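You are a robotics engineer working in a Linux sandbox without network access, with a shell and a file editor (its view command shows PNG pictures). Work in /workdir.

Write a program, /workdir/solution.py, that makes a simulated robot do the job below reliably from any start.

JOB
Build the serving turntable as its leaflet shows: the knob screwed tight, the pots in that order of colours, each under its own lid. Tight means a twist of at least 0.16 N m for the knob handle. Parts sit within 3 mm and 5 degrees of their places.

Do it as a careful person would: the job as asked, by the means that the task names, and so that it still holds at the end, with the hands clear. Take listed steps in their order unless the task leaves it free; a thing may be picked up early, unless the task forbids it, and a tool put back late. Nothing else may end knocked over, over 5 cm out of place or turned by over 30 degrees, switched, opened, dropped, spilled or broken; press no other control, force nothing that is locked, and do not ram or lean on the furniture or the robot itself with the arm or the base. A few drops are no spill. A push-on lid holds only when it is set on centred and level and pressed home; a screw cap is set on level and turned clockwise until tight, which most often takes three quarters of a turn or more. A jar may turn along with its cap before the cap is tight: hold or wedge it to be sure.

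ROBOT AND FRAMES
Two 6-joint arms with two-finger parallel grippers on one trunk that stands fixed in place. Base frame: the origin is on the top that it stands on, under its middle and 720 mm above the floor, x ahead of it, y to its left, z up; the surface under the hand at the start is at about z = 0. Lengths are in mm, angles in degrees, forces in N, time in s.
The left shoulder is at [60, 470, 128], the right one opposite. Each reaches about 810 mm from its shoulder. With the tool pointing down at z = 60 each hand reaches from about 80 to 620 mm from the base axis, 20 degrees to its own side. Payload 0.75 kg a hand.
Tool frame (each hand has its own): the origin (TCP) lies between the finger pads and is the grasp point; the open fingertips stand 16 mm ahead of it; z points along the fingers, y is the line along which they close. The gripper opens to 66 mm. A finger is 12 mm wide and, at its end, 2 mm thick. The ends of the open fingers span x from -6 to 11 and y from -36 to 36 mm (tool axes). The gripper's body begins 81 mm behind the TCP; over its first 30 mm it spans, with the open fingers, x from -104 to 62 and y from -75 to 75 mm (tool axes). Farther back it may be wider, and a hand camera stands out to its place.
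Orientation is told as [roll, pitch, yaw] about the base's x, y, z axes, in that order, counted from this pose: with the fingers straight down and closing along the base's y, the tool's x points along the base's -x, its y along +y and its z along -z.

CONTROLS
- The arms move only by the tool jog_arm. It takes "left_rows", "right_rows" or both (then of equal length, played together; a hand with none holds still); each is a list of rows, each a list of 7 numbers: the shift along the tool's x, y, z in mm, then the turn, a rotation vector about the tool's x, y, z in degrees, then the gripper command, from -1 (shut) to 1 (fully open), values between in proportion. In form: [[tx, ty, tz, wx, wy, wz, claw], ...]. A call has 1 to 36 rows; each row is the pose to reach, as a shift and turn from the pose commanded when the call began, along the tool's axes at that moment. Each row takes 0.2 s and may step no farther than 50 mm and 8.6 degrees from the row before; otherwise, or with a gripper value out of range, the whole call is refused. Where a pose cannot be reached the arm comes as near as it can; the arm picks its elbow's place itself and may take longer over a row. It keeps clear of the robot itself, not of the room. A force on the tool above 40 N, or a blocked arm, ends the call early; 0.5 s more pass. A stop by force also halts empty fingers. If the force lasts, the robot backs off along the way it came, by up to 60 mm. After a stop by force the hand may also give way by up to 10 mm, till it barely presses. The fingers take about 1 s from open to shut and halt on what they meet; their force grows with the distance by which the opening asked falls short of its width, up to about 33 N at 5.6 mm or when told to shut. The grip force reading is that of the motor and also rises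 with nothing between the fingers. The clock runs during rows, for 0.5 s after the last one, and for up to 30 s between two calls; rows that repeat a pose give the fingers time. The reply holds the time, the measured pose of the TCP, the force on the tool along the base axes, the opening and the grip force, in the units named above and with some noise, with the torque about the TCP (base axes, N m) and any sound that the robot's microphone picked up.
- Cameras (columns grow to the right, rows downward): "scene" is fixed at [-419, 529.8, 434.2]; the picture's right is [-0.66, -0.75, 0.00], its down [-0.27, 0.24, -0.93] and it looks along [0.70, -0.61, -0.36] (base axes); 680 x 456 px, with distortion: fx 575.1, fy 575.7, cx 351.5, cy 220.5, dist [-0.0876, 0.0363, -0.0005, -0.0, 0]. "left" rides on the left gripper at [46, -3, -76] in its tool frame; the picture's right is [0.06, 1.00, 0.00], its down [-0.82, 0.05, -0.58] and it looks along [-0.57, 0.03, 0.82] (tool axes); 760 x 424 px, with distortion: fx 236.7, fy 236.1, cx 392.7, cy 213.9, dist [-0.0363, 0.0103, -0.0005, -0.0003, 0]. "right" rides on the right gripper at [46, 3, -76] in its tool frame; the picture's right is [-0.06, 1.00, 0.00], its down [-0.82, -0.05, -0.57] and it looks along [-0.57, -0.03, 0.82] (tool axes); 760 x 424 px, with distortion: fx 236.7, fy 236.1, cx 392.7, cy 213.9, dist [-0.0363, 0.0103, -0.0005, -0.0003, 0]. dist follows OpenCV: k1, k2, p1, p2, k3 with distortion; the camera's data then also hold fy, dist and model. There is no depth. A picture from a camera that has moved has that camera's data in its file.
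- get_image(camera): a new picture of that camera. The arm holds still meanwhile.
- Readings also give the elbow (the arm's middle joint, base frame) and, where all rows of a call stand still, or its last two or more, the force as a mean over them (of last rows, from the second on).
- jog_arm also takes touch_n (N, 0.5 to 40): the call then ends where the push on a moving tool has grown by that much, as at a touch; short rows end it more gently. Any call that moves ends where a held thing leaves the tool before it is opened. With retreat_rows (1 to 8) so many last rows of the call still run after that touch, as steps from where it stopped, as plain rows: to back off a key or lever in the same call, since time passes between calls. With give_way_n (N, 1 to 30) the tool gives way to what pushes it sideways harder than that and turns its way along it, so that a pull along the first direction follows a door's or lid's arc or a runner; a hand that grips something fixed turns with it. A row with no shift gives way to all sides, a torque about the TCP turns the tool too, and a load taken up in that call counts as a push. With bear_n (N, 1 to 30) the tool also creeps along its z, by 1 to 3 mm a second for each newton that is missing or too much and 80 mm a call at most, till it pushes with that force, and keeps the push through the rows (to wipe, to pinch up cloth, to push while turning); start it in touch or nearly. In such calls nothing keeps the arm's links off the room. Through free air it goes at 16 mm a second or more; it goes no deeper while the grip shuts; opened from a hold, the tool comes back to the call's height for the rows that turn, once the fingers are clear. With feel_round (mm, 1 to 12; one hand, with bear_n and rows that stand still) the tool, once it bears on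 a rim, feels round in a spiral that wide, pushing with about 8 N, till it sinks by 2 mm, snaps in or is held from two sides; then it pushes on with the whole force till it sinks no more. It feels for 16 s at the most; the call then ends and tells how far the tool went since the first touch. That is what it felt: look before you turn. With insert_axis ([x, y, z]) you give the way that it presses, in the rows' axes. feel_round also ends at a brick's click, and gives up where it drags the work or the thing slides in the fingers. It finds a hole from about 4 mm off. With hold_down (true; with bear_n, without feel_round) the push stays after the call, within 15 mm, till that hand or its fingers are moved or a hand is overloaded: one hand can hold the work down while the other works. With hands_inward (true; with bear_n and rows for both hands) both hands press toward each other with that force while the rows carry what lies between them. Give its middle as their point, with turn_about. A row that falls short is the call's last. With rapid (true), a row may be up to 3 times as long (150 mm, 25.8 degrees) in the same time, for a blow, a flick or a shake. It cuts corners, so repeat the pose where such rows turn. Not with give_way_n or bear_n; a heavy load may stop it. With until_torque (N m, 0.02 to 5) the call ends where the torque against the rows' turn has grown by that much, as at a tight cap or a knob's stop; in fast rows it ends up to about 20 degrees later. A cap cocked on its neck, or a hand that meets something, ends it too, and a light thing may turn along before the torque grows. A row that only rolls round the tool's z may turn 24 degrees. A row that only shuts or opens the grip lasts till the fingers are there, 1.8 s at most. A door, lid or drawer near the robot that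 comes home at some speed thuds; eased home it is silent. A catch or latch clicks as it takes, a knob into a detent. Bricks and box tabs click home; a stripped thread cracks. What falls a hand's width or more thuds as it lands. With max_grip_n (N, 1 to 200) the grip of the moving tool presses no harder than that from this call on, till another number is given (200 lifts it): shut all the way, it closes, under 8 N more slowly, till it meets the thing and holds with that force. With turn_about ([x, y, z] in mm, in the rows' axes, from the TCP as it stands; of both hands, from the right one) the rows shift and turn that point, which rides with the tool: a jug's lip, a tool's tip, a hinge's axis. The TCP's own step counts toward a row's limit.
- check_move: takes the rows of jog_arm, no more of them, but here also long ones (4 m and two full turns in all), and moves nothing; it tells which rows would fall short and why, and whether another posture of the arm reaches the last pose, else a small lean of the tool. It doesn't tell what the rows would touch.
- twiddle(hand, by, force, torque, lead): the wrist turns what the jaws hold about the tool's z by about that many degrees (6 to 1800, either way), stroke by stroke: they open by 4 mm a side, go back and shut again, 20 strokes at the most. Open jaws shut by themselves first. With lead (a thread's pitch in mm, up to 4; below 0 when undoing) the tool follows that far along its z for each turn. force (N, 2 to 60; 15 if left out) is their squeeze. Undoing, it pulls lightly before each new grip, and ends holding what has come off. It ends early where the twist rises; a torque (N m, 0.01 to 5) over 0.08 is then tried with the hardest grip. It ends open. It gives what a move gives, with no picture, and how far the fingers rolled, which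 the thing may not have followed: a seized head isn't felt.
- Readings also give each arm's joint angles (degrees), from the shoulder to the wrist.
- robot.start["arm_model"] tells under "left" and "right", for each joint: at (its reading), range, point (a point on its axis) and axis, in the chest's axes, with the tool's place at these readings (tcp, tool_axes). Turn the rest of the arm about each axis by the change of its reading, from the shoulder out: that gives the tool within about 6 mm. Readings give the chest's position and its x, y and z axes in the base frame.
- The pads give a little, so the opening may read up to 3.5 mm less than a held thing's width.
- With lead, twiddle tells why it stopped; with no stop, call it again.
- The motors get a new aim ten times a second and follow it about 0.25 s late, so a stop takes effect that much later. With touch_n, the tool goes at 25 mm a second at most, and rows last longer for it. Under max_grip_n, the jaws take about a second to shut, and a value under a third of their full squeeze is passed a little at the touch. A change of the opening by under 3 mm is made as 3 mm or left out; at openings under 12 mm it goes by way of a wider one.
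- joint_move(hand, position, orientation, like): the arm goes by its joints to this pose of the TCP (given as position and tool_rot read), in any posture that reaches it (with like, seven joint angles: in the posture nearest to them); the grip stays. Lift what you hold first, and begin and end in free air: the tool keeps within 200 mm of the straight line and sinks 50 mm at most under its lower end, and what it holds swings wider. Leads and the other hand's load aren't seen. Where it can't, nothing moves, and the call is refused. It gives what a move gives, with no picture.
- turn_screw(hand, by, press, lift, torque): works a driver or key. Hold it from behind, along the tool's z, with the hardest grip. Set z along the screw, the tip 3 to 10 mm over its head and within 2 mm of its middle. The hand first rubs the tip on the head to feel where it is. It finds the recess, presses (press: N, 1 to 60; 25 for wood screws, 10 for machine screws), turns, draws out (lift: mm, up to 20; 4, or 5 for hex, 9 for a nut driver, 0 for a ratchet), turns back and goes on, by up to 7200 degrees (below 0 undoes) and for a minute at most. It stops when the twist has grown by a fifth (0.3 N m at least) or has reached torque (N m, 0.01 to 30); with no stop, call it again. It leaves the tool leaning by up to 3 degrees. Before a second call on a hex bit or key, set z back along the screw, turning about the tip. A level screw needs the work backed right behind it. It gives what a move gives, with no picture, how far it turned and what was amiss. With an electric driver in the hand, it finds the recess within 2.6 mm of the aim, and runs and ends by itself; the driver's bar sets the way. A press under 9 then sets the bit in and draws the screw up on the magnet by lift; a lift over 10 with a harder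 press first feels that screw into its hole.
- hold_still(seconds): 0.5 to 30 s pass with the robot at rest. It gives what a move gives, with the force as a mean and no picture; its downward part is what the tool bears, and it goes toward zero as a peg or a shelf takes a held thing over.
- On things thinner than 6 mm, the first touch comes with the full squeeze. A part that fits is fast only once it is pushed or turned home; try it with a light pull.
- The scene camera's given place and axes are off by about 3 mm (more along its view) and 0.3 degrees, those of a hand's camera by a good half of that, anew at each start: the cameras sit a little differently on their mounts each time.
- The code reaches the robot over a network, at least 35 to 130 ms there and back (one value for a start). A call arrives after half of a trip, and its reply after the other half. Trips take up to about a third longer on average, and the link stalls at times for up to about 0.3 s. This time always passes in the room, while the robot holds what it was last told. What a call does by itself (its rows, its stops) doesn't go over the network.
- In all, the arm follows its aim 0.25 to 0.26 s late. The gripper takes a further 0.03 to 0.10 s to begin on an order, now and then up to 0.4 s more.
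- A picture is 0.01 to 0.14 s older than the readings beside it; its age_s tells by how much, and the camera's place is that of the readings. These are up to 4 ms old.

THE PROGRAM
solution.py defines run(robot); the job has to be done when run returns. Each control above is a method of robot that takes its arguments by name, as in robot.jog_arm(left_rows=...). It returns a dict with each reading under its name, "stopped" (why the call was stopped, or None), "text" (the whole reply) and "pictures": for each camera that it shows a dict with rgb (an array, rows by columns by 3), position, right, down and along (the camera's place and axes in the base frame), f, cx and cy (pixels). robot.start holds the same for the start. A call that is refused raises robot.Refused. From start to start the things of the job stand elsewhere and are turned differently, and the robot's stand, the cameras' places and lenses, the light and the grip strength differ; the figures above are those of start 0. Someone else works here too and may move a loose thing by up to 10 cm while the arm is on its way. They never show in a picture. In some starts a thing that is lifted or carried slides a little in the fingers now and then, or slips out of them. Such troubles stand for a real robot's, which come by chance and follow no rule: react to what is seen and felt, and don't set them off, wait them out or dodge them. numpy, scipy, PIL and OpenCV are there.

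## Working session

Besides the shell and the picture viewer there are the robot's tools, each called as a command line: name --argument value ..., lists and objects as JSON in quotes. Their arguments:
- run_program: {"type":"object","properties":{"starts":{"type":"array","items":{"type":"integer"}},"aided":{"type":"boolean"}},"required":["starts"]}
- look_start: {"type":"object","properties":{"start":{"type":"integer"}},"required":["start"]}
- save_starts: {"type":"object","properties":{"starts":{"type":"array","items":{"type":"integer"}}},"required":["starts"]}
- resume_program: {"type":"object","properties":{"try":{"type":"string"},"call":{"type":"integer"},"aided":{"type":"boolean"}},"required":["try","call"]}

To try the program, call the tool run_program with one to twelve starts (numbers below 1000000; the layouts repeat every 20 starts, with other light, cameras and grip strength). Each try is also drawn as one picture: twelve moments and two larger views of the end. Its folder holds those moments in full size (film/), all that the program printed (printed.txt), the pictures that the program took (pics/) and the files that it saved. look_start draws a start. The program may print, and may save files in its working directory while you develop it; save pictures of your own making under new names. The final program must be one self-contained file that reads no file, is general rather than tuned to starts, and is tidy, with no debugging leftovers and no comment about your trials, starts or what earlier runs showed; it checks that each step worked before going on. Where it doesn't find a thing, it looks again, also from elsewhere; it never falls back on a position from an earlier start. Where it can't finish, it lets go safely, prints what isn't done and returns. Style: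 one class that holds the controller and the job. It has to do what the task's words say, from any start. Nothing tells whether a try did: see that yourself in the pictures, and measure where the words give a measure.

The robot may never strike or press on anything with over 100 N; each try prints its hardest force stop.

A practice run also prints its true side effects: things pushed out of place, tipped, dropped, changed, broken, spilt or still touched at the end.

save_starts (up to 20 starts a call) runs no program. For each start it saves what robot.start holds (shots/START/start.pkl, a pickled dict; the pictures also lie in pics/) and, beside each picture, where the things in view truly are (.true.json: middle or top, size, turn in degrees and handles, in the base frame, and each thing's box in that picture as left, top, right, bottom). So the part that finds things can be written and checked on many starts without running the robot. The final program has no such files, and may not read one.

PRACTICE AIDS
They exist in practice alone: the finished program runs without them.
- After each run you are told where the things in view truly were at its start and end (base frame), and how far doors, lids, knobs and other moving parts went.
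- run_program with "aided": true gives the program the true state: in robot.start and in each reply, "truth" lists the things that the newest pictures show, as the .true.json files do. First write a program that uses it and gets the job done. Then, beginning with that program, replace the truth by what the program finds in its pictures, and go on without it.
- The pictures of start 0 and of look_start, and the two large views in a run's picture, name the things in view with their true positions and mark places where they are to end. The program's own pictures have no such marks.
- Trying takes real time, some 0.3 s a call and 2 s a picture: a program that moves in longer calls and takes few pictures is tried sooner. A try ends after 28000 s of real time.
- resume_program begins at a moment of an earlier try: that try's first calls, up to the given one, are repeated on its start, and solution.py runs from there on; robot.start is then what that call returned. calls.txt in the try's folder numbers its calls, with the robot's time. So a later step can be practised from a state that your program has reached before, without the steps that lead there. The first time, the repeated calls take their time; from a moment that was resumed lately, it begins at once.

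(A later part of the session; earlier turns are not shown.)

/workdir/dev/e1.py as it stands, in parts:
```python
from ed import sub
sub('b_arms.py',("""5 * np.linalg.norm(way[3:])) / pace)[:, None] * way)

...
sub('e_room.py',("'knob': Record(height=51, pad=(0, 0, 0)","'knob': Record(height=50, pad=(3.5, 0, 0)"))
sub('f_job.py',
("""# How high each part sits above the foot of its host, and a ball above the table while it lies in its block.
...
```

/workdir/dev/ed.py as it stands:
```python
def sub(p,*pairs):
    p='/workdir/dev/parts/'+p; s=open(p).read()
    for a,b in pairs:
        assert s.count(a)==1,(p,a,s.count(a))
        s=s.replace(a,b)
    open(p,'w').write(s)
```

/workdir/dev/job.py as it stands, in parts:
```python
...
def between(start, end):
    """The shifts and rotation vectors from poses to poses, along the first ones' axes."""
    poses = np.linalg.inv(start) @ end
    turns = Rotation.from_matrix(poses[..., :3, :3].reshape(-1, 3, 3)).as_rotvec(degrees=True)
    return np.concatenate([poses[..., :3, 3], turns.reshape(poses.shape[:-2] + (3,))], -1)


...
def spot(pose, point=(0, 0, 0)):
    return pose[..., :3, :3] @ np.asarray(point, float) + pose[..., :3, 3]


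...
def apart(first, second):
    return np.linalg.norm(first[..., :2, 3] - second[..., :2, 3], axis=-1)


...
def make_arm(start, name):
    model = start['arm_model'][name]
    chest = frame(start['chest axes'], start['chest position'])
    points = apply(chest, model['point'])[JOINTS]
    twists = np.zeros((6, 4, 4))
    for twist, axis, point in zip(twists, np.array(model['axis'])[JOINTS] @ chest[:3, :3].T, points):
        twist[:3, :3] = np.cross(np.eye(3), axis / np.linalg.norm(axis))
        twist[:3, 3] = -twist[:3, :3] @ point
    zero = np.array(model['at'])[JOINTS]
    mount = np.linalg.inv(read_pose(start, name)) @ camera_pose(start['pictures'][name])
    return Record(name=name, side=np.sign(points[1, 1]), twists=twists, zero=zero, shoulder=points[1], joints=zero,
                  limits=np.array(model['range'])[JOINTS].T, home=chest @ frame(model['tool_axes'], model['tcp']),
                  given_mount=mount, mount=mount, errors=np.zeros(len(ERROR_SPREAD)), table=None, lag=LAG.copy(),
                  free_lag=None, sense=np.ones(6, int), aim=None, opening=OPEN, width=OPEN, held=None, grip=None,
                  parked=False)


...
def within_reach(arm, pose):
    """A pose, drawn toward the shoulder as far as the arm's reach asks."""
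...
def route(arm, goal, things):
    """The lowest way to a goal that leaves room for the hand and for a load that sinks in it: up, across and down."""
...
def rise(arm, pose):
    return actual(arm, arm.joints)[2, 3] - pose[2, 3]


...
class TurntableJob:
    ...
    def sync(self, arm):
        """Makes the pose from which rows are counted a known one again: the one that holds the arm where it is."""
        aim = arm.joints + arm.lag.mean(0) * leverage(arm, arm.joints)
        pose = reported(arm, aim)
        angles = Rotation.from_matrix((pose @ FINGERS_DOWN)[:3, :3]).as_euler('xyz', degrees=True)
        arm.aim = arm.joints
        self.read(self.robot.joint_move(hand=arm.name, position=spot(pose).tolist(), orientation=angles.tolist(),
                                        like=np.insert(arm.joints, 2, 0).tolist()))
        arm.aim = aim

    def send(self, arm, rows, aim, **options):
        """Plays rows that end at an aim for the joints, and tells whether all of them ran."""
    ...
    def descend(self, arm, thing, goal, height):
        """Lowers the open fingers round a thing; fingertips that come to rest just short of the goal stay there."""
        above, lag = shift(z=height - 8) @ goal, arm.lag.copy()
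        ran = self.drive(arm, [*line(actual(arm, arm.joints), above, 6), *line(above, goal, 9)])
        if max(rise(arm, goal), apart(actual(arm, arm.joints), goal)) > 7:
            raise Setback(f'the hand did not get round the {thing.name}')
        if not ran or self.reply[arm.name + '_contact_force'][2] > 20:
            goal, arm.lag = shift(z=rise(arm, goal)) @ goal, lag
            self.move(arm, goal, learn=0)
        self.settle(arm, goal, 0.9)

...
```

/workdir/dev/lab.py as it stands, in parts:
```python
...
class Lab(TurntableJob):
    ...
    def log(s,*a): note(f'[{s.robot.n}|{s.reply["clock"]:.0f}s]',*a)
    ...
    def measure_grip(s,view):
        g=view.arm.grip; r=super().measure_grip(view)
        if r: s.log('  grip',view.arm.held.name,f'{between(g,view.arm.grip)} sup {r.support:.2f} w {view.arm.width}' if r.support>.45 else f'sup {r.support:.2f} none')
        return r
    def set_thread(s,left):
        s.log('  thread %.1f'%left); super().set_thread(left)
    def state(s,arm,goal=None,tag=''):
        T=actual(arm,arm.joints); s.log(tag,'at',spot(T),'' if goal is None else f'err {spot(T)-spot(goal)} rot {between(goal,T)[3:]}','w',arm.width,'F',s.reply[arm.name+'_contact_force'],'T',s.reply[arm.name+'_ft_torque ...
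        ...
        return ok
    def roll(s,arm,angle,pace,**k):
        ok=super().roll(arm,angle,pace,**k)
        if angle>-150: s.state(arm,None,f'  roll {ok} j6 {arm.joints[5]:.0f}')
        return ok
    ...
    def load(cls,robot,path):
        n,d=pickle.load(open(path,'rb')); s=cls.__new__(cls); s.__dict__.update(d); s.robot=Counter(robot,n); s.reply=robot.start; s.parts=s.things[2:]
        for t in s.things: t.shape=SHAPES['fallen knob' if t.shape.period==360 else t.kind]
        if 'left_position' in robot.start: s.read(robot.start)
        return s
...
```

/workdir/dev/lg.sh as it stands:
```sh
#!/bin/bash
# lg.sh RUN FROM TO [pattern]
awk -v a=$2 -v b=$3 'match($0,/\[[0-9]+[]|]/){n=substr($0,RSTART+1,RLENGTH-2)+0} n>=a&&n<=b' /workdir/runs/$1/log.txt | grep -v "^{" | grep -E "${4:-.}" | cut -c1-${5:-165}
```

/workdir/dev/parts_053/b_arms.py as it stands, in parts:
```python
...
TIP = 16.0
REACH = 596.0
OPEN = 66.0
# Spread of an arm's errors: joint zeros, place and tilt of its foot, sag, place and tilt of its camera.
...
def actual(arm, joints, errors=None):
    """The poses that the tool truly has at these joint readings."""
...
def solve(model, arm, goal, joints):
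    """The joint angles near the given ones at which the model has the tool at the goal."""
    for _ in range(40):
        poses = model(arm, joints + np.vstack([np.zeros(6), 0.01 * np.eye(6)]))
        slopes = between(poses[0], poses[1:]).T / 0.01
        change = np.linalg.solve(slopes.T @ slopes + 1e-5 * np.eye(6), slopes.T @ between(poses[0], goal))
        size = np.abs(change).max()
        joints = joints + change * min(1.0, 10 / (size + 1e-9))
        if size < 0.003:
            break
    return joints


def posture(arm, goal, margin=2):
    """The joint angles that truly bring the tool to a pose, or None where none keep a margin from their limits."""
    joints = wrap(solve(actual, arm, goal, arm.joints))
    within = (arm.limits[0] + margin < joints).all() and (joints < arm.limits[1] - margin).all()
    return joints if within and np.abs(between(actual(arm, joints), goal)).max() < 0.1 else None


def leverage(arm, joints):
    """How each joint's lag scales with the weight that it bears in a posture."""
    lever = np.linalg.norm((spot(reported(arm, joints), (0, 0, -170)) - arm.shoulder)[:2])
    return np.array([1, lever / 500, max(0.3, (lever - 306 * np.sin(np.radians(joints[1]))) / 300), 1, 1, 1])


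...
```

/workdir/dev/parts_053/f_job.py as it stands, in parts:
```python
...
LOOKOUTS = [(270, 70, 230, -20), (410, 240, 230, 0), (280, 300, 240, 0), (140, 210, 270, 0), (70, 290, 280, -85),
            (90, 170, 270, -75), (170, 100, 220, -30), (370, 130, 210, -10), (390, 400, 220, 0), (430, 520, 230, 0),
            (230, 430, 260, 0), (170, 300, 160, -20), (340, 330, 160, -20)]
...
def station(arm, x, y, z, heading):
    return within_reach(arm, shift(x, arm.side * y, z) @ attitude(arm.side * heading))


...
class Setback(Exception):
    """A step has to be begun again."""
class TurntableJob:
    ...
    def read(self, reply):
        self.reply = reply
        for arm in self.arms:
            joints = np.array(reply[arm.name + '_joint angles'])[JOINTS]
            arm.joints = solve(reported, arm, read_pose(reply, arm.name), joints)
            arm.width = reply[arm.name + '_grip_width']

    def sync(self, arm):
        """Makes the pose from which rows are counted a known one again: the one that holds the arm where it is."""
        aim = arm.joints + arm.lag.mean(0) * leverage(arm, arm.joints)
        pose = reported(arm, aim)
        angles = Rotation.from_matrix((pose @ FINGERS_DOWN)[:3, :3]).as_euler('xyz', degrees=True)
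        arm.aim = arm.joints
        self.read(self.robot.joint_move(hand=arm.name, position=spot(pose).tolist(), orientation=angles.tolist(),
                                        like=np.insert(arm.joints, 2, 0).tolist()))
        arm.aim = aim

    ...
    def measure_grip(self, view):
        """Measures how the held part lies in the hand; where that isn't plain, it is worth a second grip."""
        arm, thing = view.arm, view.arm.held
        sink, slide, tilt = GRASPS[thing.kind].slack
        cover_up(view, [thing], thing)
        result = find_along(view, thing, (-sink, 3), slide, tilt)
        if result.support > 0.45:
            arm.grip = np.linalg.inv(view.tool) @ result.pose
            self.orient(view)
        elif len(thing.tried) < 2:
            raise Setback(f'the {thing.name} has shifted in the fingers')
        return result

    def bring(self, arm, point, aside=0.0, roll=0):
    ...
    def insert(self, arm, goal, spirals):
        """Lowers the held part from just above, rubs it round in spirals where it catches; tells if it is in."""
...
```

```bash
cd /workdir/dev; python - <<'E'
from ed import sub
sub('b_arms.py',('''    """The joint angles near the given ones at which the model has the tool at the goal."""
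''','''    """The joint angles near the given ones, the elbow bent its proper way, that give the model's tool a pose."""
    joints = joints + max(0, BENT - joints[2]) * np.eye(6)[2]
'''),('''REACH = 596.0
''','''# How far the wrist may be from the shoulder, and an angle at which the elbow is clearly short of straight.
REACH, BENT = 596.0, 22.0
'''))
sub('f_job.py',('''    def sync(self, arm):
        """Makes the pose from which rows are counted a known one again: the one that holds the arm where it is."""
        aim = arm.joints + arm.lag.mean(0) * leverage(arm, arm.joints)
''','''    def sync(self, arm, joints=None):
        """Makes the pose that rows are counted from a known one: it holds the arm at these joints, or where it is."""
        joints = arm.joints if joints is None else joints
        aim = joints + arm.lag.mean(0) * leverage(arm, joints)
'''),('like=np.insert(arm.joints, 2, 0).tolist()','like=np.insert(joints, 2, 0).tolist()'),
('''        for arm in self.arms:
            self.sync(arm)
        self.calibrate_arm''','''        for arm in self.arms:
            self.sync(arm, posture(arm, within_reach(arm, actual(arm, arm.joints))))
        self.calibrate_arm'''),
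('''            raise Setback(f'the {thing.name} has shifted in the fingers')
        return result
''','''            raise Setback(f'the {thing.name} has shifted in the fingers')
'''))
s=open('lab.py').read()
s=s.replace('''        g=view.arm.grip; r=super().measure_grip(view)
        if r: s.log('  grip',view.arm.held.name,f'{between(g,view.arm.grip)} sup {r.support:.2f} w {view.arm.width}' if r.support>.45 else f'sup {r.support:.2f} none')
        return r
''','''        g=view.arm.grip; super().measure_grip(view)
        s.log('  grip',view.arm.held.name,f'{between(g,view.arm.grip)} sup 1.00 w {view.arm.width}' if g is not view.arm.grip else 'sup 0.00 none')
''')
open('lab.py','w').write(s)
E
python build.py; cat > t31.py <<'E'
from lab import *
a=pickle.load(open('/workdir/runs/055_start2020/arm.pkl','rb'))
j=posture(a,within_reach(a,actual(a,a.joints))); print(a.joints,j,spot(actual(a,a.joints)),spot(actual(a,j)))
print(posture(a,station(a,*LOOKOUTS[0])), route(a,station(a,*LOOKOUTS[0]),[]) is None)
E
python t31.py; ./use.sh
```

```text
[ 64.3  54.    7.5   0.1 120.9  64.3] [ 64.3  40.8  33.1   0.1 108.4  64.3] [290.9 -10.8 199.5] [285.7   0.  199.5]
[62.3 19.  63.8  0.  97.2 42.3] False
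```

```bash
cd /workdir/dev; python - <<'E'
from ed import sub
sub('b_arms.py',('parked=False)','parked=False, resting=False)'))
sub('f_job.py',('''        arm.aim = aim
        if self.reply['stopped'] or''','''        arm.aim = aim
        arm.resting = 'force' in str(self.reply['stopped']) or self.reply[arm.name + '_contact_force'][2] > 20
        if self.reply['stopped'] or'''),
('''        if max(rise(arm, goal), apart(actual(arm, arm.joints), goal)) > 7:
''','''        if not (ran or arm.resting) or max(rise(arm, goal), apart(actual(arm, arm.joints), goal)) > 7:
'''),('''        if not ran or self.reply[arm.name + '_contact_force'][2] > 20:
''','''        if arm.resting:
'''))
s=open('lab.py').read()
s=s.replace('''    def roll(s,arm''','''    def send(s,arm,*a,**k):
        ok=super().send(arm,*a,**k)
        if arm.resting: s.state(arm,None,'  RESTING')
        return ok
    def roll(s,arm''')
open('lab.py','w').write(s)
E
./use.sh; awk 'length>120' job.py
```

```text
(no output)
```

run_program --starts '[2020,1024,1015,2049,2050,2051,2052,2053,2054,2055,2056,2066]'

```text
start 2020: the program ran to its end; ended at 815 s after 575 calls; force stops 0; side effects: none; picture: runs/056_start2020/film.png
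truly, at the start (base frame, mm): turntable base middle [356.0, -89.0, 50.0], turned -83.0 degrees; steel ball middle [147.0, 332.0, 21.0], turned -87.0 degrees; steel ball middle [150.0, 280.0, 21.0], turned -87.0 degrees; steel ball middle [153.0, 228.0, 21.0], turned -87.0 degrees; steel ball middle [156.0, 176.0, 21.0], turned -87.0 degrees; steel ball middle [159.0, 124.0, 21.0], turned -87.0 degrees; steel ball middle [162.0, 72.0, 21.0], turned -87.0 degrees; platter middle [353.0, 186.0, 22.0], turned -89.0 degrees; relish pot middle [394.0, -267.0, 21.0], turned -108.0 degrees; pot lid middle [119.0, -331.0, 16.0], turned -123.0 degrees; relish pot middle [551.0, -261.0, 21.0], turned -115.0 degrees; pot lid middle [147.0, -180.0, 16.0], turned -119.0 degrees; relish pot middle [295.0, -285.0, 21.0], turned -97.0 degrees; pot lid middle [296.0, -471.0, 16.0], turned -117.0 degrees; relish pot middle [522.0, -397.0, 21.0], turned -111.0 degrees; pot lid middle [217.0, -317.0, 16.0], turned -87.0 degrees
truly, at the end (base frame, mm): turntable base middle [356.0, -89.0, 50.0], turned -84.0 degrees; platter middle [355.0, -90.0, 64.0], turned -107.0 degrees; relish pot middle [399.0, -26.0, 73.0], turned -178.0 degrees; pot lid middle [399.0, -26.0, 102.0], turned 163.0 degrees; relish pot middle [309.0, -28.0, 73.0], turned 13.0 degrees; pot lid middle [309.0, -28.0, 102.0], turned 158.0 degrees; relish pot middle [283.0, -113.0, 73.0], turned -76.0 degrees; pot lid middle [283.0, -114.0, 102.0], turned -140.0 degrees; relish pot middle [355.0, -166.0, 73.0], turned -77.0 degrees; pot lid middle [355.0, -166.0, 102.0], turned -160.0 degrees; relish pot middle [429.0, -112.0, 73.0], turned -78.0 degrees; pot lid middle [429.0, -112.0, 102.0], turned -65.0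 degrees; knob handle middle [356.0, -89.0, 114.0], turned -136.0 degrees; rosette middle [280.0, 430.0, 8.0], turned -90.0 degrees; rosette middle [220.0, 430.0, 8.0], turned -90.0 degrees; rosette middle [340.0, 430.0, 8.0], turned -90.0 degrees
The turntable is built.

start 1024: the program ran to its end; ended at 860 s after 554 calls; force stops 0; side effects: none; picture: runs/056_start1024/film.png
truly, at the start (base frame, mm): turntable base middle [341.0, -70.0, 50.0], turned -89.0 degrees; steel ball middle [168.0, 356.0, 21.0], turned -83.0 degrees; steel ball middle [174.0, 304.0, 21.0], turned -83.0 degrees; steel ball middle [180.0, 252.0, 21.0], turned -83.0 degrees; steel ball middle [186.0, 201.0, 21.0], turned -83.0 degrees; steel ball middle [192.0, 149.0, 21.0], turned -83.0 degrees; steel ball middle [198.0, 97.0, 21.0], turned -83.0 degrees; platter middle [359.0, 209.0, 22.0], turned -85.0 degrees; relish pot middle [395.0, -224.0, 21.0], turned -73.0 degrees; pot lid middle [200.0, -405.0, 16.0], turned -112.0 degrees; relish pot middle [490.0, -220.0, 21.0], turned -90.0 degrees; pot lid middle [92.0, -113.0, 16.0], turned -92.0 degrees; relish pot middle [304.0, -220.0, 21.0], turned -97.0 degrees; pot lid middle [384.0, -421.0, 16.0], turned -121.0 degrees; relish pot middle [507.0, -294.0, 21.0], turned -89.0 degrees; relish pot middle [426.0, -319.0, 21.0], turned -96.0 degrees
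truly, at the end (base frame, mm): turntable base middle [341.0, -70.0, 50.0], turned -89.0 degrees; platter middle [341.0, -68.0, 64.0], turned 106.0 degrees; relish pot middle [340.0, -147.0, 73.0], turned 143.0 degrees; pot lid middle [341.0, -147.0, 102.0], turned -166.0 degrees; relish pot middle [415.0, -96.0, 73.0], turned 147.0 degrees; pot lid middle [416.0, -95.0, 102.0], turned -131.0 degrees; relish pot middle [390.0, -8.0, 73.0], turned 121.0 degrees; pot lid middle [391.0, -8.0, 102.0], turned -139.0 degrees; relish pot middle [299.0, -6.0, 73.0], turned -159.0 degrees; pot lid middle [300.0, -5.0, 102.0], turned 172.0 degrees; relish pot middle [268.0, -89.0, 73.0], turned 126.0 degrees; pot lid middle [267.0, -90.0, 102.0], turned -141.0 degrees; knob handle middle [341.0, -70.0, 114.0], turned 179.0 degrees; rosette middle [280.0, 480.0, 8.0], turned -90.0 degrees; rosette middle [220.0, 480.0, 8.0], turned -90.0 degrees; ceiling beam middle [320.0, 541.0, 15.0], turned 0.0 degrees
The turntable is built.

start 1015: the program ran to its end; ended at 843 s after 562 calls; force stops 0; side effects: none; picture: runs/056_start1015/film.png
truly, at the start (base frame, mm): turntable base middle [322.0, 7.0, 50.0], turned -95.0 degrees; steel ball middle [22.0, 326.0, 21.0], turned -62.0 degrees; steel ball middle [46.0, 280.0, 21.0], turned -62.0 degrees; steel ball middle [71.0, 235.0, 21.0], turned -62.0 degrees; steel ball middle [96.0, 189.0, 21.0], turned -62.0 degrees; steel ball middle [120.0, 143.0, 21.0], turned -62.0 degrees; steel ball middle [145.0, 97.0, 21.0], turned -62.0 degrees; platter middle [338.0, 277.0, 22.0], turned -78.0 degrees; relish pot middle [397.0, -153.0, 21.0], turned -87.0 degrees; pot lid middle [198.0, -389.0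, 16.0], turned -92.0 degrees; relish pot middle [488.0, -187.0, 21.0], turned -94.0 degrees; pot lid middle [133.0, -150.0, 16.0], turned -95.0 degrees; relish pot middle [295.0, -182.0, 21.0], turned -94.0 degrees; pot lid middle [297.0, -378.0, 16.0], turned -126.0 degrees; relish pot middle [499.0, -291.0, 21.0], turned -64.0 degrees; pot lid middle [168.0, -245.0, 16.0], turned -89.0 degrees
truly, at the end (base frame, mm): turntable base middle [316.0, -5.0, 50.0], turned -110.0 degrees; platter middle [315.0, -6.0, 64.0], turned -135.0 degrees; relish pot middle [383.0, 30.0, 73.0], turned 80.0 degrees; pot lid middle [383.0, 31.0, 102.0], turned 166.0 degrees; relish pot middle [304.0, 71.0, 73.0], turned -166.0 degrees; pot lid middle [303.0, 72.0, 102.0], turned 110.0 degrees; relish pot middle [241.0, 8.0, 73.0], turned -114.0 degrees; pot lid middle [241.0, 9.0, 102.0], turned 121.0 degrees; relish pot middle [282.0, -74.0, 73.0], turned -44.0 degrees; pot lid middle [281.0, -73.0, 102.0], turned -92.0 degrees; relish pot middle [371.0, -59.0, 73.0], turned -118.0 degrees; pot lid middle [372.0, -58.0, 102.0], turned -83.0 degrees; knob handle middle [316.0, -5.0, 114.0], turned 28.0 degrees; rosette middle [280.0, 530.0, 8.0], turned -90.0 degrees; rosette middle [220.0, 530.0, 8.0], turned -90.0 degrees; rosette middle [340.0, 530.0, 8.0], turned -90.0 degrees
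The turntable is built.

start 2049: the program ran to its end; ended at 724 s after 508 calls; force stops 0; side effects: none; picture: runs/056_start2049/film.png
truly, at the start (base frame, mm): turntable base middle [275.0, -95.0, 50.0], turned -86.0 degrees; steel ball middle [158.0, 340.0, 21.0], turned -82.0 degrees; steel ball middle [165.0, 289.0, 21.0], turned -82.0 degrees; steel ball middle [171.0, 237.0, 21.0], turned -82.0 degrees; steel ball middle [178.0, 186.0, 21.0], turned -82.0 degrees; steel ball middle [185.0, 134.0, 21.0], turned -82.0 degrees; steel ball middle [192.0, 83.0, 21.0], turned -82.0 degrees; platter middle [350.0, 177.0, 22.0], turned -87.0 degrees; relish pot middle [407.0, -253.0, 21.0], turned -90.0 degrees; pot lid middle [196.0, -445.0, 16.0], turned -101.0 degrees; relish pot middle [436.0, -154.0, 21.0], turned -78.0 degrees; pot lid middle [162.0, -263.0, 16.0], turned -67.0 degrees; relish pot middle [323.0, -274.0, 21.0], turned -92.0 degrees; pot lid middle [291.0, -442.0, 16.0], turned -58.0 degrees; relish pot middle [489.0, -342.0, 21.0], turned -84.0 degrees; pot lid middle [161.0, -356.0, 16.0], turned -93.0 degrees
truly, at the end (base frame, mm): turntable base middle [275.0, -96.0, 50.0], turned -87.0 degrees; platter middle [274.0, -97.0, 64.0], turned -112.0 degrees; relish pot middle [324.0, -37.0, 73.0], turned -33.0 degrees; pot lid middle [324.0, -37.0, 102.0], turned -13.0 degrees; relish pot middle [234.0, -30.0, 73.0], turned -31.0 degrees; pot lid middle [234.0, -30.0, 102.0], turned -62.0 degrees; relish pot middle [199.0, -115.0, 73.0], turned -110.0 degrees; pot lid middle [198.0, -115.0, 102.0], turned 4.0 degrees; relish pot middle [269.0, -172.0, 73.0], turned -46.0 degrees; pot lid middle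 [268.0, -172.0, 102.0], turned -87.0 degrees; relish pot middle [345.0, -124.0, 73.0], turned -81.0 degrees; pot lid middle [345.0, -124.0, 102.0], turned -71.0 degrees; knob handle middle [275.0, -96.0, 114.0], turned -147.0 degrees; rosette middle [280.0, 430.0, 8.0], turned -90.0 degrees; rosette middle [220.0, 430.0, 8.0], turned -90.0 degrees; rosette middle [340.0, 430.0, 8.0], turned -90.0 degrees
The turntable is built.

start 2050: the program ran to its end; ended at 814 s after 538 calls; force stops 0; side effects: none; picture: runs/056_start2050/film.png
truly, at the start (base frame, mm): turntable base middle [345.0, -5.0, 50.0], turned -78.0 degrees; steel ball middle [94.0, 288.0, 21.0], turned -80.0 degrees; steel ball middle [103.0, 237.0, 21.0], turned -80.0 degrees; steel ball middle [112.0, 186.0, 21.0], turned -80.0 degrees; steel ball middle [121.0, 135.0, 21.0], turned -80.0 degrees; steel ball middle [131.0, 83.0, 21.0], turned -80.0 degrees; steel ball middle [140.0, 32.0, 21.0], turned -80.0 degrees; platter middle [333.0, 284.0, 22.0], turned -79.0 degrees; relish pot middle [390.0, -170.0, 21.0], turned -91.0 degrees; pot lid middle [208.0, -340.0, 16.0], turned -74.0 degrees; relish pot middle [528.0, -149.0, 21.0], turned -100.0 degrees; pot lid middle [235.0, -183.0, 16.0], turned -96.0 degrees; relish pot middle [315.0, -170.0, 21.0], turned -95.0 degrees; pot lid middle [363.0, -376.0, 16.0], turned -71.0 degrees; relish pot middle [509.0, -267.0, 21.0], turned -92.0 degrees; relish pot middle [409.0, -267.0, 21.0], turned -117.0 degrees
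truly, at the end (base frame, mm): turntable base middle [325.0, -18.0, 50.0], turned -110.0 degrees; platter middle [326.0, -19.0, 64.0], turned -61.0 degrees; relish pot middle [312.0, 58.0, 73.0], turned 108.0 degrees; pot lid middle [313.0, 58.0, 102.0], turned 165.0 degrees; relish pot middle [250.0, -7.0, 73.0], turned 103.0 degrees; pot lid middle [250.0, -8.0, 102.0], turned 114.0 degrees; relish pot middle [293.0, -89.0, 73.0], turned -48.0 degrees; pot lid middle [293.0, -88.0, 102.0], turned -30.0 degrees; relish pot middle [382.0, -70.0, 73.0], turned 21.0 degrees; pot lid middle [382.0, -70.0, 102.0], turned -133.0 degrees; relish pot middle [393.0, 18.0, 73.0], turned 21.0 degrees; pot lid middle [394.0, 19.0, 102.0], turned 152.0 degrees; knob handle middle [325.0, -18.0, 114.0], turned 24.0 degrees; rosette middle [280.0, 530.0, 8.0], turned -90.0 degrees; rosette middle [220.0, 530.0, 8.0], turned -90.0 degrees; rosette middle [340.0, 530.0, 8.0], turned -90.0 degrees
The turntable is built.

start 2051: the program ran to its end; ended at 810 s after 557 calls; force stops 0; side effects: none; picture: runs/056_start2051/film.png
truly, at the start (base frame, mm): turntable base middle [369.0, -4.0, 50.0], turned -90.0 degrees; steel ball middle [159.0, 305.0, 21.0], turned -81.0 degrees; steel ball middle [167.0, 254.0, 21.0], turned -81.0 degrees; steel ball middle [175.0, 202.0, 21.0], turned -81.0 degrees; steel ball middle [183.0, 151.0, 21.0], turned -81.0 degrees; steel ball middle [191.0, 100.0, 21.0], turned -81.0 degrees; steel ball middle [199.0, 48.0, 21.0], turned -81.0 degrees; platter middle [352.0, 270.0, 22.0], turned -89.0 degrees; relish pot middle [399.0, -178.0, 21.0], turned -74.0 degrees; pot lid middle [146.0, -352.0, 16.0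], turned -54.0 degrees; relish pot middle [540.0, -176.0, 21.0], turned -91.0 degrees; pot lid middle [152.0, -122.0, 16.0], turned -125.0 degrees; relish pot middle [298.0, -179.0, 21.0], turned -76.0 degrees; pot lid middle [239.0, -373.0, 16.0], turned -59.0 degrees; relish pot middle [510.0, -278.0, 21.0], turned -105.0 degrees; relish pot middle [427.0, -271.0, 21.0], turned -97.0 degrees
truly, at the end (base frame, mm): turntable base middle [351.0, -29.0, 50.0], turned -152.0 degrees; platter middle [351.0, -29.0, 64.0], turned -138.0 degrees; relish pot middle [343.0, 48.0, 73.0], turned 157.0 degrees; pot lid middle [343.0, 47.0, 102.0], turned 171.0 degrees; relish pot middle [277.0, -11.0, 73.0], turned -137.0 degrees; pot lid middle [277.0, -12.0, 102.0], turned 66.0 degrees; relish pot middle [314.0, -95.0, 73.0], turned -27.0 degrees; pot lid middle [314.0, -95.0, 102.0], turned -31.0 degrees; relish pot middle [404.0, -86.0, 73.0], turned -41.0 degrees; pot lid middle [404.0, -85.0, 102.0], turned -95.0 degrees; relish pot middle [422.0, 2.0, 73.0], turned 121.0 degrees; pot lid middle [422.0, 3.0, 102.0], turned 153.0 degrees; knob handle middle [351.0, -29.0, 114.0], turned -64.0 degrees; rosette middle [280.0, 530.0, 8.0], turned -90.0 degrees; rosette middle [220.0, 530.0, 8.0], turned -90.0 degrees; rosette middle [340.0, 530.0, 8.0], turned -90.0 degrees
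The turntable is built.

start 2052: the program ran to its end; ended at 890 s after 633 calls; force stops 0; side effects: none; picture: runs/056_start2052/film.png
truly, at the start (base frame, mm): turntable base middle [350.0, -75.0, 50.0], turned -89.0 degrees; steel ball middle [169.0, 351.0, 21.0], turned -86.0 degrees; steel ball middle [172.0, 299.0, 21.0], turned -86.0 degrees; steel ball middle [176.0, 248.0, 21.0], turned -86.0 degrees; steel ball middle [180.0, 196.0, 21.0], turned -86.0 degrees; steel ball middle [183.0, 144.0, 21.0], turned -86.0 degrees; steel ball middle [187.0, 92.0, 21.0], turned -86.0 degrees; platter middle [341.0, 161.0, 22.0], turned -90.0 degrees; relish pot middle [414.0, -259.0, 21.0], turned -94.0 degrees; pot lid middle [211.0, -459.0, 16.0], turned -124.0 degrees; relish pot middle [519.0, -265.0, 21.0], turned -97.0 degrees; pot lid middle [169.0, -274.0, 16.0], turned -79.0 degrees; relish pot middle [324.0, -268.0, 21.0], turned -71.0 degrees; pot lid middle [299.0, -478.0, 16.0], turned -86.0 degrees; relish pot middle [552.0, -357.0, 21.0], turned -91.0 degrees; pot lid middle [210.0, -371.0, 16.0], turned -94.0 degrees
truly, at the end (base frame, mm): turntable base middle [350.0, -74.0, 50.0], turned -93.0 degrees; platter middle [351.0, -73.0, 64.0], turned 105.0 degrees; relish pot middle [347.0, -152.0, 73.0], turned -171.0 degrees; pot lid middle [346.0, -152.0, 102.0], turned -157.0 degrees; relish pot middle [423.0, -103.0, 73.0], turned -85.0 degrees; pot lid middle [423.0, -104.0, 102.0], turned -95.0 degrees; relish pot middle [400.0, -15.0, 73.0], turned 166.0 degrees; pot lid middle [399.0, -14.0, 102.0], turned -96.0 degrees; relish pot middle [310.0, -9.0, 73.0], turned 158.0 degrees; pot lid middle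 [310.0, -8.0, 102.0], turned -139.0 degrees; relish pot middle [276.0, -93.0, 73.0], turned 152.0 degrees; pot lid middle [276.0, -93.0, 102.0], turned -150.0 degrees; knob handle middle [350.0, -74.0, 114.0], turned 161.0 degrees; rosette middle [280.0, 430.0, 8.0], turned -90.0 degrees; rosette middle [220.0, 430.0, 8.0], turned -90.0 degrees; rosette middle [340.0, 430.0, 8.0], turned -90.0 degrees
  [244] jog_arm STOP stopped in row 4 (right hand): the held thing left the tool; the commanded pose is now the measured one
[245] Setback: the knob has slipped out
  [453] jog_arm STOP stopped in row 4 (right hand): the held thing left the tool; the commanded pose is now the measured one
[454] Setback: the blue pot has slipped out
The turntable is built.

start 2053: the program ran to its end; ended at 903 s after 632 calls; force stops 0; side effects: none; picture: runs/056_start2053/film.png
truly, at the start (base frame, mm): turntable base middle [327.0, -3.0, 50.0], turned -86.0 degrees; steel ball middle [133.0, 306.0, 21.0], turned -92.0 degrees; steel ball middle [132.0, 254.0, 21.0], turned -92.0 degrees; steel ball middle [130.0, 202.0, 21.0], turned -92.0 degrees; steel ball middle [128.0, 150.0, 21.0], turned -92.0 degrees; steel ball middle [126.0, 98.0, 21.0], turned -92.0 degrees; platter middle [351.0, 310.0, 22.0], turned -85.0 degrees; relish pot middle [409.0, -170.0, 21.0], turned -64.0 degrees; pot lid middle [132.0, -260.0, 16.0], turned -121.0 degrees; relish pot middle [499.0, -183.0, 21.0], turned -95.0 degrees; pot lid middle [109.0, -70.0, 16.0], turned -52.0 degrees; relish pot middle [315.0, -172.0, 21.0], turned -89.0 degrees; pot lid middle [222.0, -373.0, 16.0], turned -124.0 degrees; relish pot middle [533.0, -284.0, 21.0], turned -88.0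 degrees; pot lid middle [229.0, -253.0, 16.0], turned -67.0 degrees; relish pot middle [401.0, -280.0, 21.0], turned -69.0 degrees
truly, at the end (base frame, mm): turntable base middle [314.0, -19.0, 50.0], turned -142.0 degrees; platter middle [313.0, -20.0, 64.0], turned -128.0 degrees; relish pot middle [293.0, 56.0, 73.0], turned -172.0 degrees; pot lid middle [293.0, 55.0, 102.0], turned 103.0 degrees; relish pot middle [238.0, -15.0, 73.0], turned 151.0 degrees; pot lid middle [238.0, -14.0, 102.0], turned 146.0 degrees; relish pot middle [288.0, -91.0, 73.0], turned -63.0 degrees; pot lid middle [288.0, -91.0, 102.0], turned -95.0 degrees; relish pot middle [374.0, -66.0, 73.0], turned -7.0 degrees; pot lid middle [374.0, -67.0, 102.0], turned -67.0 degrees; relish pot middle [378.0, 25.0, 73.0], turned 162.0 degrees; pot lid middle [378.0, 25.0, 102.0], turned 170.0 degrees; knob handle middle [314.0, -19.0, 114.0], turned 27.0 degrees; rosette middle [280.0, 530.0, 8.0], turned -90.0 degrees; rosette middle [220.0, 530.0, 8.0], turned -90.0 degrees; rosette middle [340.0, 530.0, 8.0], turned -90.0 degrees
The turntable is built.

start 2054: the program ran to its end; ended at 870 s after 588 calls; force stops 0; side effects: none; picture: runs/056_start2054/film.png
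truly, at the start (base frame, mm): turntable base middle [350.0, 2.0, 50.0], turned -90.0 degrees; steel ball middle [164.0, 196.0, 21.0], turned -113.0 degrees; steel ball middle [143.0, 148.0, 21.0], turned -113.0 degrees; steel ball middle [123.0, 100.0, 21.0], turned -113.0 degrees; steel ball middle [103.0, 52.0, 21.0], turned -113.0 degrees; platter middle [370.0, 259.0, 22.0], turned -90.0 degrees; relish pot middle [383.0, -174.0, 21.0], turned -91.0 degrees; pot lid middle [94.0, -316.0, 16.0], turned -103.0 degrees; relish pot middle [488.0, -182.0, 21.0], turned -85.0 degrees; pot lid middle [143.0, -77.0, 16.0], turned -66.0 degrees; relish pot middle [298.0, -166.0, 21.0], turned -87.0 degrees; pot lid middle [247.0, -380.0, 16.0], turned -101.0 degrees; relish pot middle [523.0, -275.0, 21.0], turned -63.0 degrees; pot lid middle [207.0, -192.0, 16.0], turned -87.0 degrees; relish pot middle [391.0, -277.0, 21.0], turned -109.0 degrees; pot lid middle [285.0, -244.0, 16.0], turned -105.0 degrees
truly, at the end (base frame, mm): turntable base middle [332.0, -16.0, 50.0], turned -162.0 degrees; platter middle [330.0, -15.0, 64.0], turned 143.0 degrees; relish pot middle [405.0, 5.0, 73.0], turned -19.0 degrees; pot lid middle [404.0, 6.0, 102.0], turned 10.0 degrees; relish pot middle [334.0, 62.0, 73.0], turned 135.0 degrees; pot lid middle [334.0, 61.0, 102.0], turned 40.0 degrees; relish pot middle [260.0, 9.0, 73.0], turned -130.0 degrees; pot lid middle [260.0, 9.0, 102.0], turned -59.0 degrees; relish pot middle [285.0, -76.0, 73.0], turned -70.0 degrees; pot lid middle [285.0, -77.0, 102.0], turned -89.0 degrees; relish pot middle [376.0, -78.0, 73.0], turned -14.0 degrees; pot lid middle [376.0, -79.0, 102.0], turned 56.0 degrees; knob handle middle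 [332.0, -16.0, 114.0], turned 108.0 degrees; rosette middle [280.0, 530.0, 8.0], turned -90.0 degrees; rosette middle [220.0, 530.0, 8.0], turned -90.0 degrees; rosette middle [340.0, 530.0, 8.0], turned -90.0 degrees
The turntable is built.

start 2055: the program ran to its end; ended at 820 s after 560 calls; force stops 0; side effects: none; picture: runs/056_start2055/film.png
truly, at the start (base frame, mm): turntable base middle [322.0, 6.0, 50.0], turned -95.0 degrees; steel ball middle [22.0, 326.0, 21.0], turned -62.0 degrees; steel ball middle [46.0, 280.0, 21.0], turned -62.0 degrees; steel ball middle [71.0, 235.0, 21.0], turned -62.0 degrees; steel ball middle [96.0, 189.0, 21.0], turned -62.0 degrees; steel ball middle [120.0, 143.0, 21.0], turned -62.0 degrees; steel ball middle [145.0, 97.0, 21.0], turned -62.0 degrees; platter middle [338.0, 277.0, 22.0], turned -78.0 degrees; relish pot middle [397.0, -153.0, 21.0], turned -87.0 degrees; pot lid middle [198.0, -389.0, 16.0], turned -92.0 degrees; relish pot middle [488.0, -187.0, 21.0], turned -94.0 degrees; pot lid middle [133.0, -150.0, 16.0], turned -95.0 degrees; relish pot middle [295.0, -182.0, 21.0], turned -94.0 degrees; pot lid middle [297.0, -378.0, 16.0], turned -126.0 degrees; relish pot middle [499.0, -291.0, 21.0], turned -64.0 degrees; relish pot middle [406.0, -287.0, 21.0], turned -97.0 degrees
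truly, at the end (base frame, mm): turntable base middle [315.0, -7.0, 50.0], turned -158.0 degrees; platter middle [315.0, -8.0, 64.0], turned -131.0 degrees; relish pot middle [381.0, 33.0, 73.0], turned 80.0 degrees; pot lid middle [380.0, 33.0, 102.0], turned 168.0 degrees; relish pot middle [298.0, 68.0, 73.0], turned -121.0 degrees; pot lid middle [297.0, 67.0, 102.0], turned 110.0 degrees; relish pot middle [239.0, 1.0, 73.0], turned -151.0 degrees; pot lid middle [239.0, 1.0, 102.0], turned 120.0 degrees; relish pot middle [284.0, -77.0, 73.0], turned 13.0 degrees; pot lid middle [284.0, -77.0, 102.0], turned -145.0 degrees; relish pot middle [373.0, -58.0, 73.0], turned -23.0 degrees; pot lid middle [373.0, -58.0, 102.0], turned -84.0 degrees; knob handle middle [315.0, -7.0, 114.0], turned -21.0 degrees; rosette middle [280.0, 530.0, 8.0], turned -90.0 degrees; rosette middle [220.0, 530.0, 8.0], turned -90.0 degrees; rosette middle [340.0, 530.0, 8.0], turned -90.0 degrees
The turntable is built.

start 2056: the program ran to its end; ended at 847 s after 575 calls; force stops 0; side effects: none; picture: runs/056_start2056/film.png
truly, at the start (base frame, mm): turntable base middle [361.0, 9.0, 50.0], turned -94.0 degrees; steel ball middle [141.0, 321.0, 21.0], turned -105.0 degrees; steel ball middle [127.0, 270.0, 21.0], turned -105.0 degrees; steel ball middle [113.0, 220.0, 21.0], turned -105.0 degrees; steel ball middle [99.0, 170.0, 21.0], turned -105.0 degrees; steel ball middle [86.0, 120.0, 21.0], turned -105.0 degrees; steel ball middle [72.0, 70.0, 21.0], turned -105.0 degrees; platter middle [324.0, 273.0, 22.0], turned -74.0 degrees; relish pot middle [395.0, -163.0, 21.0], turned -81.0 degrees; pot lid middle [130.0, -269.0, 16.0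], turned -95.0 degrees; relish pot middle [507.0, -166.0, 21.0], turned -94.0 degrees; pot lid middle [193.0, -73.0, 16.0], turned -80.0 degrees; relish pot middle [297.0, -148.0, 21.0], turned -84.0 degrees; pot lid middle [213.0, -367.0, 16.0], turned -100.0 degrees; relish pot middle [514.0, -300.0, 21.0], turned -63.0 degrees; pot lid middle [170.0, -168.0, 16.0], turned -111.0 degrees
truly, at the end (base frame, mm): turntable base middle [322.0, -11.0, 50.0], turned -99.0 degrees; platter middle [323.0, -12.0, 64.0], turned -61.0 degrees; relish pot middle [308.0, 66.0, 73.0], turned 160.0 degrees; pot lid middle [309.0, 66.0, 102.0], turned 123.0 degrees; relish pot middle [247.0, 0.0, 73.0], turned 176.0 degrees; pot lid middle [247.0, 0.0, 102.0], turned 155.0 degrees; relish pot middle [291.0, -81.0, 73.0], turned -57.0 degrees; pot lid middle [292.0, -80.0, 102.0], turned -73.0 degrees; relish pot middle [379.0, -63.0, 73.0], turned 12.0 degrees; pot lid middle [378.0, -62.0, 102.0], turned -129.0 degrees; relish pot middle [390.0, 27.0, 73.0], turned 142.0 degrees; pot lid middle [389.0, 27.0, 102.0], turned 158.0 degrees; knob handle middle [322.0, -11.0, 114.0], turned -148.0 degrees; ceiling beam middle [320.0, 591.0, 15.0], turned 0.0 degrees; rosette middle [400.0, 530.0, 8.0], turned -90.0 degrees; ceiling beam middle [320.0, 644.0, 15.0], turned 0.0 degrees
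[361] Setback: the green pot is not where it was
The turntable is built.

start 2066: the program ran to its end; ended at 860 s after 585 calls; force stops 0; side effects: none; picture: runs/056_start2066/film.png
truly, at the start (base frame, mm): turntable base middle [331.0, -21.0, 50.0], turned -93.0 degrees; steel ball middle [135.0, 362.0, 21.0], turned -103.0 degrees; steel ball middle [123.0, 312.0, 21.0], turned -103.0 degrees; steel ball middle [112.0, 261.0, 21.0], turned -103.0 degrees; steel ball middle [100.0, 210.0, 21.0], turned -103.0 degrees; steel ball middle [89.0, 160.0, 21.0], turned -103.0 degrees; steel ball middle [77.0, 109.0, 21.0], turned -103.0 degrees; platter middle [345.0, 291.0, 22.0], turned -101.0 degrees; relish pot middle [415.0, -185.0, 21.0], turned -95.0 degrees; pot lid middle [95.0, -317.0, 16.0], turned -106.0 degrees; relish pot middle [493.0, -172.0, 21.0], turned -88.0 degrees; pot lid middle [118.0, -140.0, 16.0], turned -77.0 degrees; relish pot middle [297.0, -178.0, 21.0], turned -99.0 degrees; pot lid middle [225.0, -376.0, 16.0], turned -81.0 degrees; relish pot middle [527.0, -271.0, 21.0], turned -98.0 degrees; pot lid middle [209.0, -284.0, 16.0], turned -107.0 degrees
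truly, at the end (base frame, mm): turntable base middle [325.0, -25.0, 50.0], turned -93.0 degrees; platter middle [325.0, -25.0, 64.0], turned -120.0 degrees; relish pot middle [382.0, 27.0, 73.0], turned -85.0 degrees; pot lid middle [382.0, 28.0, 102.0], turned 134.0 degrees; relish pot middle [294.0, 45.0, 73.0], turned 159.0 degrees; pot lid middle [295.0, 45.0, 102.0], turned 155.0 degrees; relish pot middle [249.0, -31.0, 73.0], turned -115.0 degrees; pot lid middle [249.0, -31.0, 102.0], turned -171.0 degrees; relish pot middle [310.0, -100.0, 73.0], turned -54.0 degrees; pot lid middle [310.0, -101.0, 102.0], turned -102.0 degrees; relish pot middle [392.0, -63.0, 73.0], turned -118.0 degrees; pot lid middle [391.0, -63.0, 102.0], turned -98.0 degrees; knob handle middle [325.0, -25.0, 114.0], turned -151.0 degrees; rosette middle [280.0, 530.0, 8.0], turned -90.0 degrees; rosette middle [220.0, 530.0, 8.0], turned -90.0 degrees; rosette middle [340.0, 530.0, 8.0], turned -90.0 degrees
  [170] jog_arm STOP ar as the arm can: row 8 (row 8: the arm would meet the robot's body; short by 3.0 mm and 0.0 degrees) right_p
[171] Setback: the hand did not get round the ball
[369] Setback: the yellow pot is not where it was
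The turntable is built.
```

```bash
cd /workdir/dev; python dg.py 056 | grep -v "grip \[\]" | cut -c1-170 | head -60; grep -H RESTING ../runs/056*/log.txt | cut -c9-170 | head -30
```

```text
056_start1015 | 115:search 73
   ins ['261:knob s1'] refused 0 []
   twist . . . . . . . * |50 0.22 True j6 4 z 138 ff 32.7 |24  False j6 27 z 138 ff 33.1
056_start1024 | 71:search 29
   ins ['483:white lid s2 FAIL', '497:white lid s2 FAIL'] refused 0 []
   twist . . . . . . . * |50 0.22 True j6 5 z 138 ff 20.3 |25  False j6 31 z 136 ff 20.7
   grip ['480:white lid[-0.1, 0.3, 3.4, 0.5, -0.5]']
056_start2020 | 87:search 45
   ins [] refused 0 []
   twist . . . . . . . * |50 0.22 True j6 6 z 139 ff 33.5 |26  False j6 33 z 139 ff 33.4
056_start2049 | 84:search 42
   ins ['232:knob s1 FAIL'] refused 7 ['473', '479']
   twist . . . . . . . * |50 0.22 True j6 7 z 140 ff 32.8 |27  False j6 33 z 140 ff 33.1
056_start2050 | 78:search 36
   ins ['234:knob s1'] refused 0 []
   twist . . . . . . . * |50 0.22 True j6 4 z 138 ff 33.1 |24  False j6 27 z 138 ff 33.0
056_start2051 | 76:search 34
   ins [] refused 0 []
   twist . . . . . . . * |50 0.22 True j6 3 z 138 ff 33.3 |23  False j6 26 z 138 ff 32.6
056_start2052 | 81:search 39 ; 244:STOP the held thing left the tool ; 245:!the knob has slipped out ; 253:search 6 ; 453:STOP the held thing left the tool ; 454:!the blu
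   ins ['226:platter s1', '513:white pot s1'] refused 0 []
   twist . . . . . . . * |50 0.22 True j6 4 z 138 ff 33.7 |24  False j6 27 z 138 ff 32.6
   grip ['509:white pot[0.3, -0.1, -5.1, 0.5, -0.8]']
056_start2053 | 118:search 76
   ins ['277:knob s1'] refused 4 ['200']
   twist . . . . . . . * |50 0.22 True j6 5 z 137 ff 33.8 |25  False j6 31 z 137 ff 33.2
056_start2054 | 79:search 37
   ins ['452:blue pot s2 FAIL', '575:yellow lid s1'] refused 0 []
   twist . . . . . . . * |50 0.22 True j6 4 z 138 ff 32.9 |24  False j6 28 z 138 ff 33.1
056_start2055 | 77:search 35
   ins ['224:knob s1'] refused 0 []
   twist . . . . . . . * |50 0.22 True j6 2 z 138 ff 23.8 |22  False j6 24 z 137 ff 24.0
   grip ['482:white lid[1.2, 0.7, 4.5, 0.0, 0.1]']
056_start2056 | 118:search 76 ; 361:!the green pot is not where it was ; 368:search 6
   ins [] refused 0 []
   twist . . . . . . . * |50 0.22 True j6 4 z 138 ff 33.3 |24  False j6 28 z 138 ff 32.3
056_start2066 | 78:search 36 ; 170:STOP   [170] jog_arm STOP ar as t ; 171:!the hand did not get round the ball ; 369:!the yellow pot is not where it was ; 376:search 6
   ins [] refused 12 ['165', '177']
   twist . . . . . . . * |50 0.22 True j6 6 z 138 ff 28.8 |26  False j6 32 z 137 ff 28.5
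056_start2052/log.txt:[152|190s]   RESTING at [172.3 248.7  35.2]  w 31.1 F [-0.2, 3.8, 21.1] T [0.34, 0.18, -0.02]
056_start2053/log.txt:[210|275s]   RESTING at [133.8 354.   32.8]  w 18.1 F [-2.8, 1.5, 24.0] T [0.3, 0.21, 0.03]
056_start2066/log.txt:[191|251s]   RESTING at [138.8 358.9  33.2]  w 31.2 F [2.1, -1.9, 21.9] T [0.12, 0.25, -0.03]
056_start2066/log.txt:[192|252s]   RESTING at [138.9 358.8  33.1]  w 31.2 F [0.1, -0.3, 29.0] T [0.11, 0.36, 0.01]
056_start2066/log.txt:[193|253s]   RESTING at [138.1 358.   32.8]  w 18.1 F [-1.0, -1.9, 28.8] T [0.22, 0.28, -0.01]
```

```bash
cd /workdir/dev; ./lg.sh 056_start1024 474 520 'shut|grip|insert|see|down|spiral' 135 | sed 's/ T \[.*//' | head -42; ./lg.sh 056_start2066 162 194 '' 120 | sed 's/refused way.*(row/ref/'
```

```text
[474|719s]   see white lid [ 195.7 -405.3    0.9] seen 0.97 sup 0.93 like 0.84 tilt 0.1 d=[-0.  -1.5  0.9]
[475|721s] shut on white lid lean 0 j6 -1 in tool [3.8 0.1 9.6]
[480|730s]   grip white lid [-0.1  0.3  3.4  0.5 -0.5 -0. ] sup 1.00 w 14.4
[480|730s]   see white pot [408.9 -94.4  52.8] seen 0.64 sup 0.93 like 0.84 tilt 0.1 d=[-0.1 -0.7  0.8]
[483|735s] insert white lid at [411.8 -91.6 129. ] err [-0.2  0.1 10.8] rot [0.2 0.2 0. ] w 14.4 F [8.3, 9.0, 0.4]
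[484|737s]     down at [411.7 -91.1 121.7] err [-0.2  0.6  3.5] rot [-0.  0. -0.] w 14.4 F [6.9, 9.0, 0.9]
[485|738s]     down at [411.7 -90.7 120.8] err [-0.2  1.   2.6] rot [ 0.  -0.5  0.1] w 14.4 F [7.5, 8.9, 3.2]
[486|746s]     spiral at [413.1 -89.7 120.6] err [1.2 2.  2.4] rot [-0.  -0.3 -0.2] w 14.4 F [-7.7, -7.5, 3.6]
[487|753s]     spiral at [414.1 -88.7 120.7] err [2.2 3.  2.6] rot [-0.1 -0.2 -0.1] w 14.4 F [-6.8, -7.1, 4.0]
[487|753s]   inserted False
[490|756s]   grip white lid [ 0.1 -0.1 -0.1  0.7 -0.8 -0. ] sup 1.00 w 14.4
[490|756s]   see white pot [410.9 -92.6  52.5] seen 0.61 sup 0.92 like 0.84 tilt 0.1 d=[1.9 1.8 0.5]
[497|766s] insert white lid at [413.8 -89.9 129.4] err [-0.2 -0.5 11.2] rot [-0.   0.1 -0.1] w 14.4 F [8.0, 9.6, 1.1]
[498|767s]     down at [414.6 -89.4 121.5] err [ 0.7 -0.   3.3] rot [ 0.2 -0.1  0.2] w 14.4 F [1.3, 1.0, 4.4]
[499|769s]     down at [414.3 -89.1 120.5] err [0.4 0.3 2.3] rot [ 0.1 -0.2 -0. ] w 14.4 F [4.4, 3.1, 15.2]
[500|776s]     spiral at [414.8 -88.  120.6] err [0.9 1.4 2.4] rot [-0.1 -0.4 -0. ] w 14.4 F [-8.4, -9.5, 2.4]
[501|784s]     spiral at [415.3 -87.6 120.7] err [1.4 1.8 2.5] rot [-0.  -0.3 -0.2] w 14.4 F [-6.9, -7.5, 3.4]
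[501|784s]   inserted False
[504|786s]   grip white lid [ 0.3 -0.  -1.6  0.1 -0.1  0. ] sup 1.00 w 14.4
[504|786s]   see white pot [411.7 -91.3  52.9] seen 0.64 sup 0.93 like 0.86 tilt 0.1 d=[0.8 1.3 0.9]
[508|793s] insert white lid at [414.2 -88.4 132.5] err [-0.4 -0.3 12.7] rot [-0.1  0.   0. ] w 14.4 F [9.5, 9.3, 1.4]
[509|794s]     down at [414.7 -87.5 120.3] err [0.2 0.6 0.5] rot [-0.1  0.1 -0. ] w 14.4 F [2.2, 2.2, 7.5]
[510|796s]     down at [414.1 -87.6 120.7] err [-0.4  0.5  0.9] rot [ 0.  -0.4 -0. ] w 14.4 F [7.8, 7.9, 2.2]
[510|796s]   inserted True
[513|799s]   see platter [337.5 -68.8  41.7] seen 0.25 sup 0.80 like 0.47 tilt 0.4 d=[ 1.1 -0.7 -0.3]
[513|799s]   see white lid [411.7 -90.5  87.7] seen 0.83 sup 0.89 like 0.88 tilt 5.1 d=[0.5 0.8 0.7]
[516|802s]   see platter [337.1 -68.8  41.4] seen 0.38 sup 0.86 like 0.46 tilt 0.2 d=[-0.4  0.  -0.6]
[519|807s] shut on red pot lean 0 j6 -19 in tool [ 4.1 -0.5  0.2]
[164|230s] look left [336.4  50.5  77.4]
[164|230s]   see base [331.3 -21.    0.4] seen 0.46 sup 0.79 like 0.61 tilt 0.1 d=[-0.1  0.4  0.4]
[164|230s]   see ball [335.1  54.   22.1] seen 1.00 sup 0.91 like 0.84 tilt 0.0 d=[-0.8  0.2  0.1]
=== STEP 164 placed 5 real 363
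  [165] ref 21: the arm would meet the robot's body; short by 8.0 mm and 0.0 degrees
  [166] ref 19: the arm would meet the robot's body; short by 7.0 mm and 0.0
[169|234s] look left [139.7 358.   70.7]
[169|234s]   see ball [136.3 364.9  10.9] seen 1.00 sup 0.83 like 0.78 tilt 0.0 d=[ 0.4  1.6 -0.1]
  [170] jog_arm STOP ar as the arm can: row 8 (row 8: the arm would meet the robot's body; short by 3.0 mm and 0.0 degre
[171|238s] SETBACK the hand did not get round the ball
=== STEP 172 placed 5 real 376
  [173] ref 14: the arm would meet the robot's body; short by 8.0 mm and 0.0 degrees
  [174] ref 12: the arm would meet the robot's body; short by 17.0 mm and 0.
  [175] ref 10: the arm would meet the robot's body; short by 5.0 mm and 0.0 degrees; no clear p
  [176] ref 4: the arm would meet the robot's body; short by 5.0 mm and 10.0 d
  [177] ref 4: the arm would meet the robot's body; short by 4.0 mm and 10
  [178] ref 8: the arm would meet the robot's body; short by 6.0 mm and 0.0 degrees; n
  [179] ref 13: the arm would meet the robot's body; short by 17.0 mm and 0.
  [180] ref 13: the arm would meet the robot's body; short by 16.0 mm and 0.
  [181] ref 13: the arm would meet the robot's body; short by 17.0 mm and 0.
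  [182] ref 7: the arm would meet the robot's body; short by 4.0 mm and 0.0 degrees; another posture 
[185|243s] look left [137.9 360.1  70.8]
[185|243s]   see ball [136.1 364.3  11. ] seen 1.00 sup 0.83 like 0.78 tilt 0.0 d=[-0.2 -0.6  0. ]
[191|251s]   RESTING at [138.8 358.9  33.2]  w 31.2 F [2.1, -1.9, 21.9] T [0.12, 0.25, -0.03]
[192|252s]   RESTING at [138.9 358.8  33.1]  w 31.2 F [0.1, -0.3, 29.0] T [0.11, 0.36, 0.01]
[192|252s] shut on ball lean 10 j6 -4 in tool [ 4.1 -0.2 13. ]
[193|253s]   RESTING at [138.1 358.   32.8]  w 18.1 F [-1.0, -1.9, 28.8] T [0.22, 0.28, -0.01]
[193|253s]   width 18.1
```

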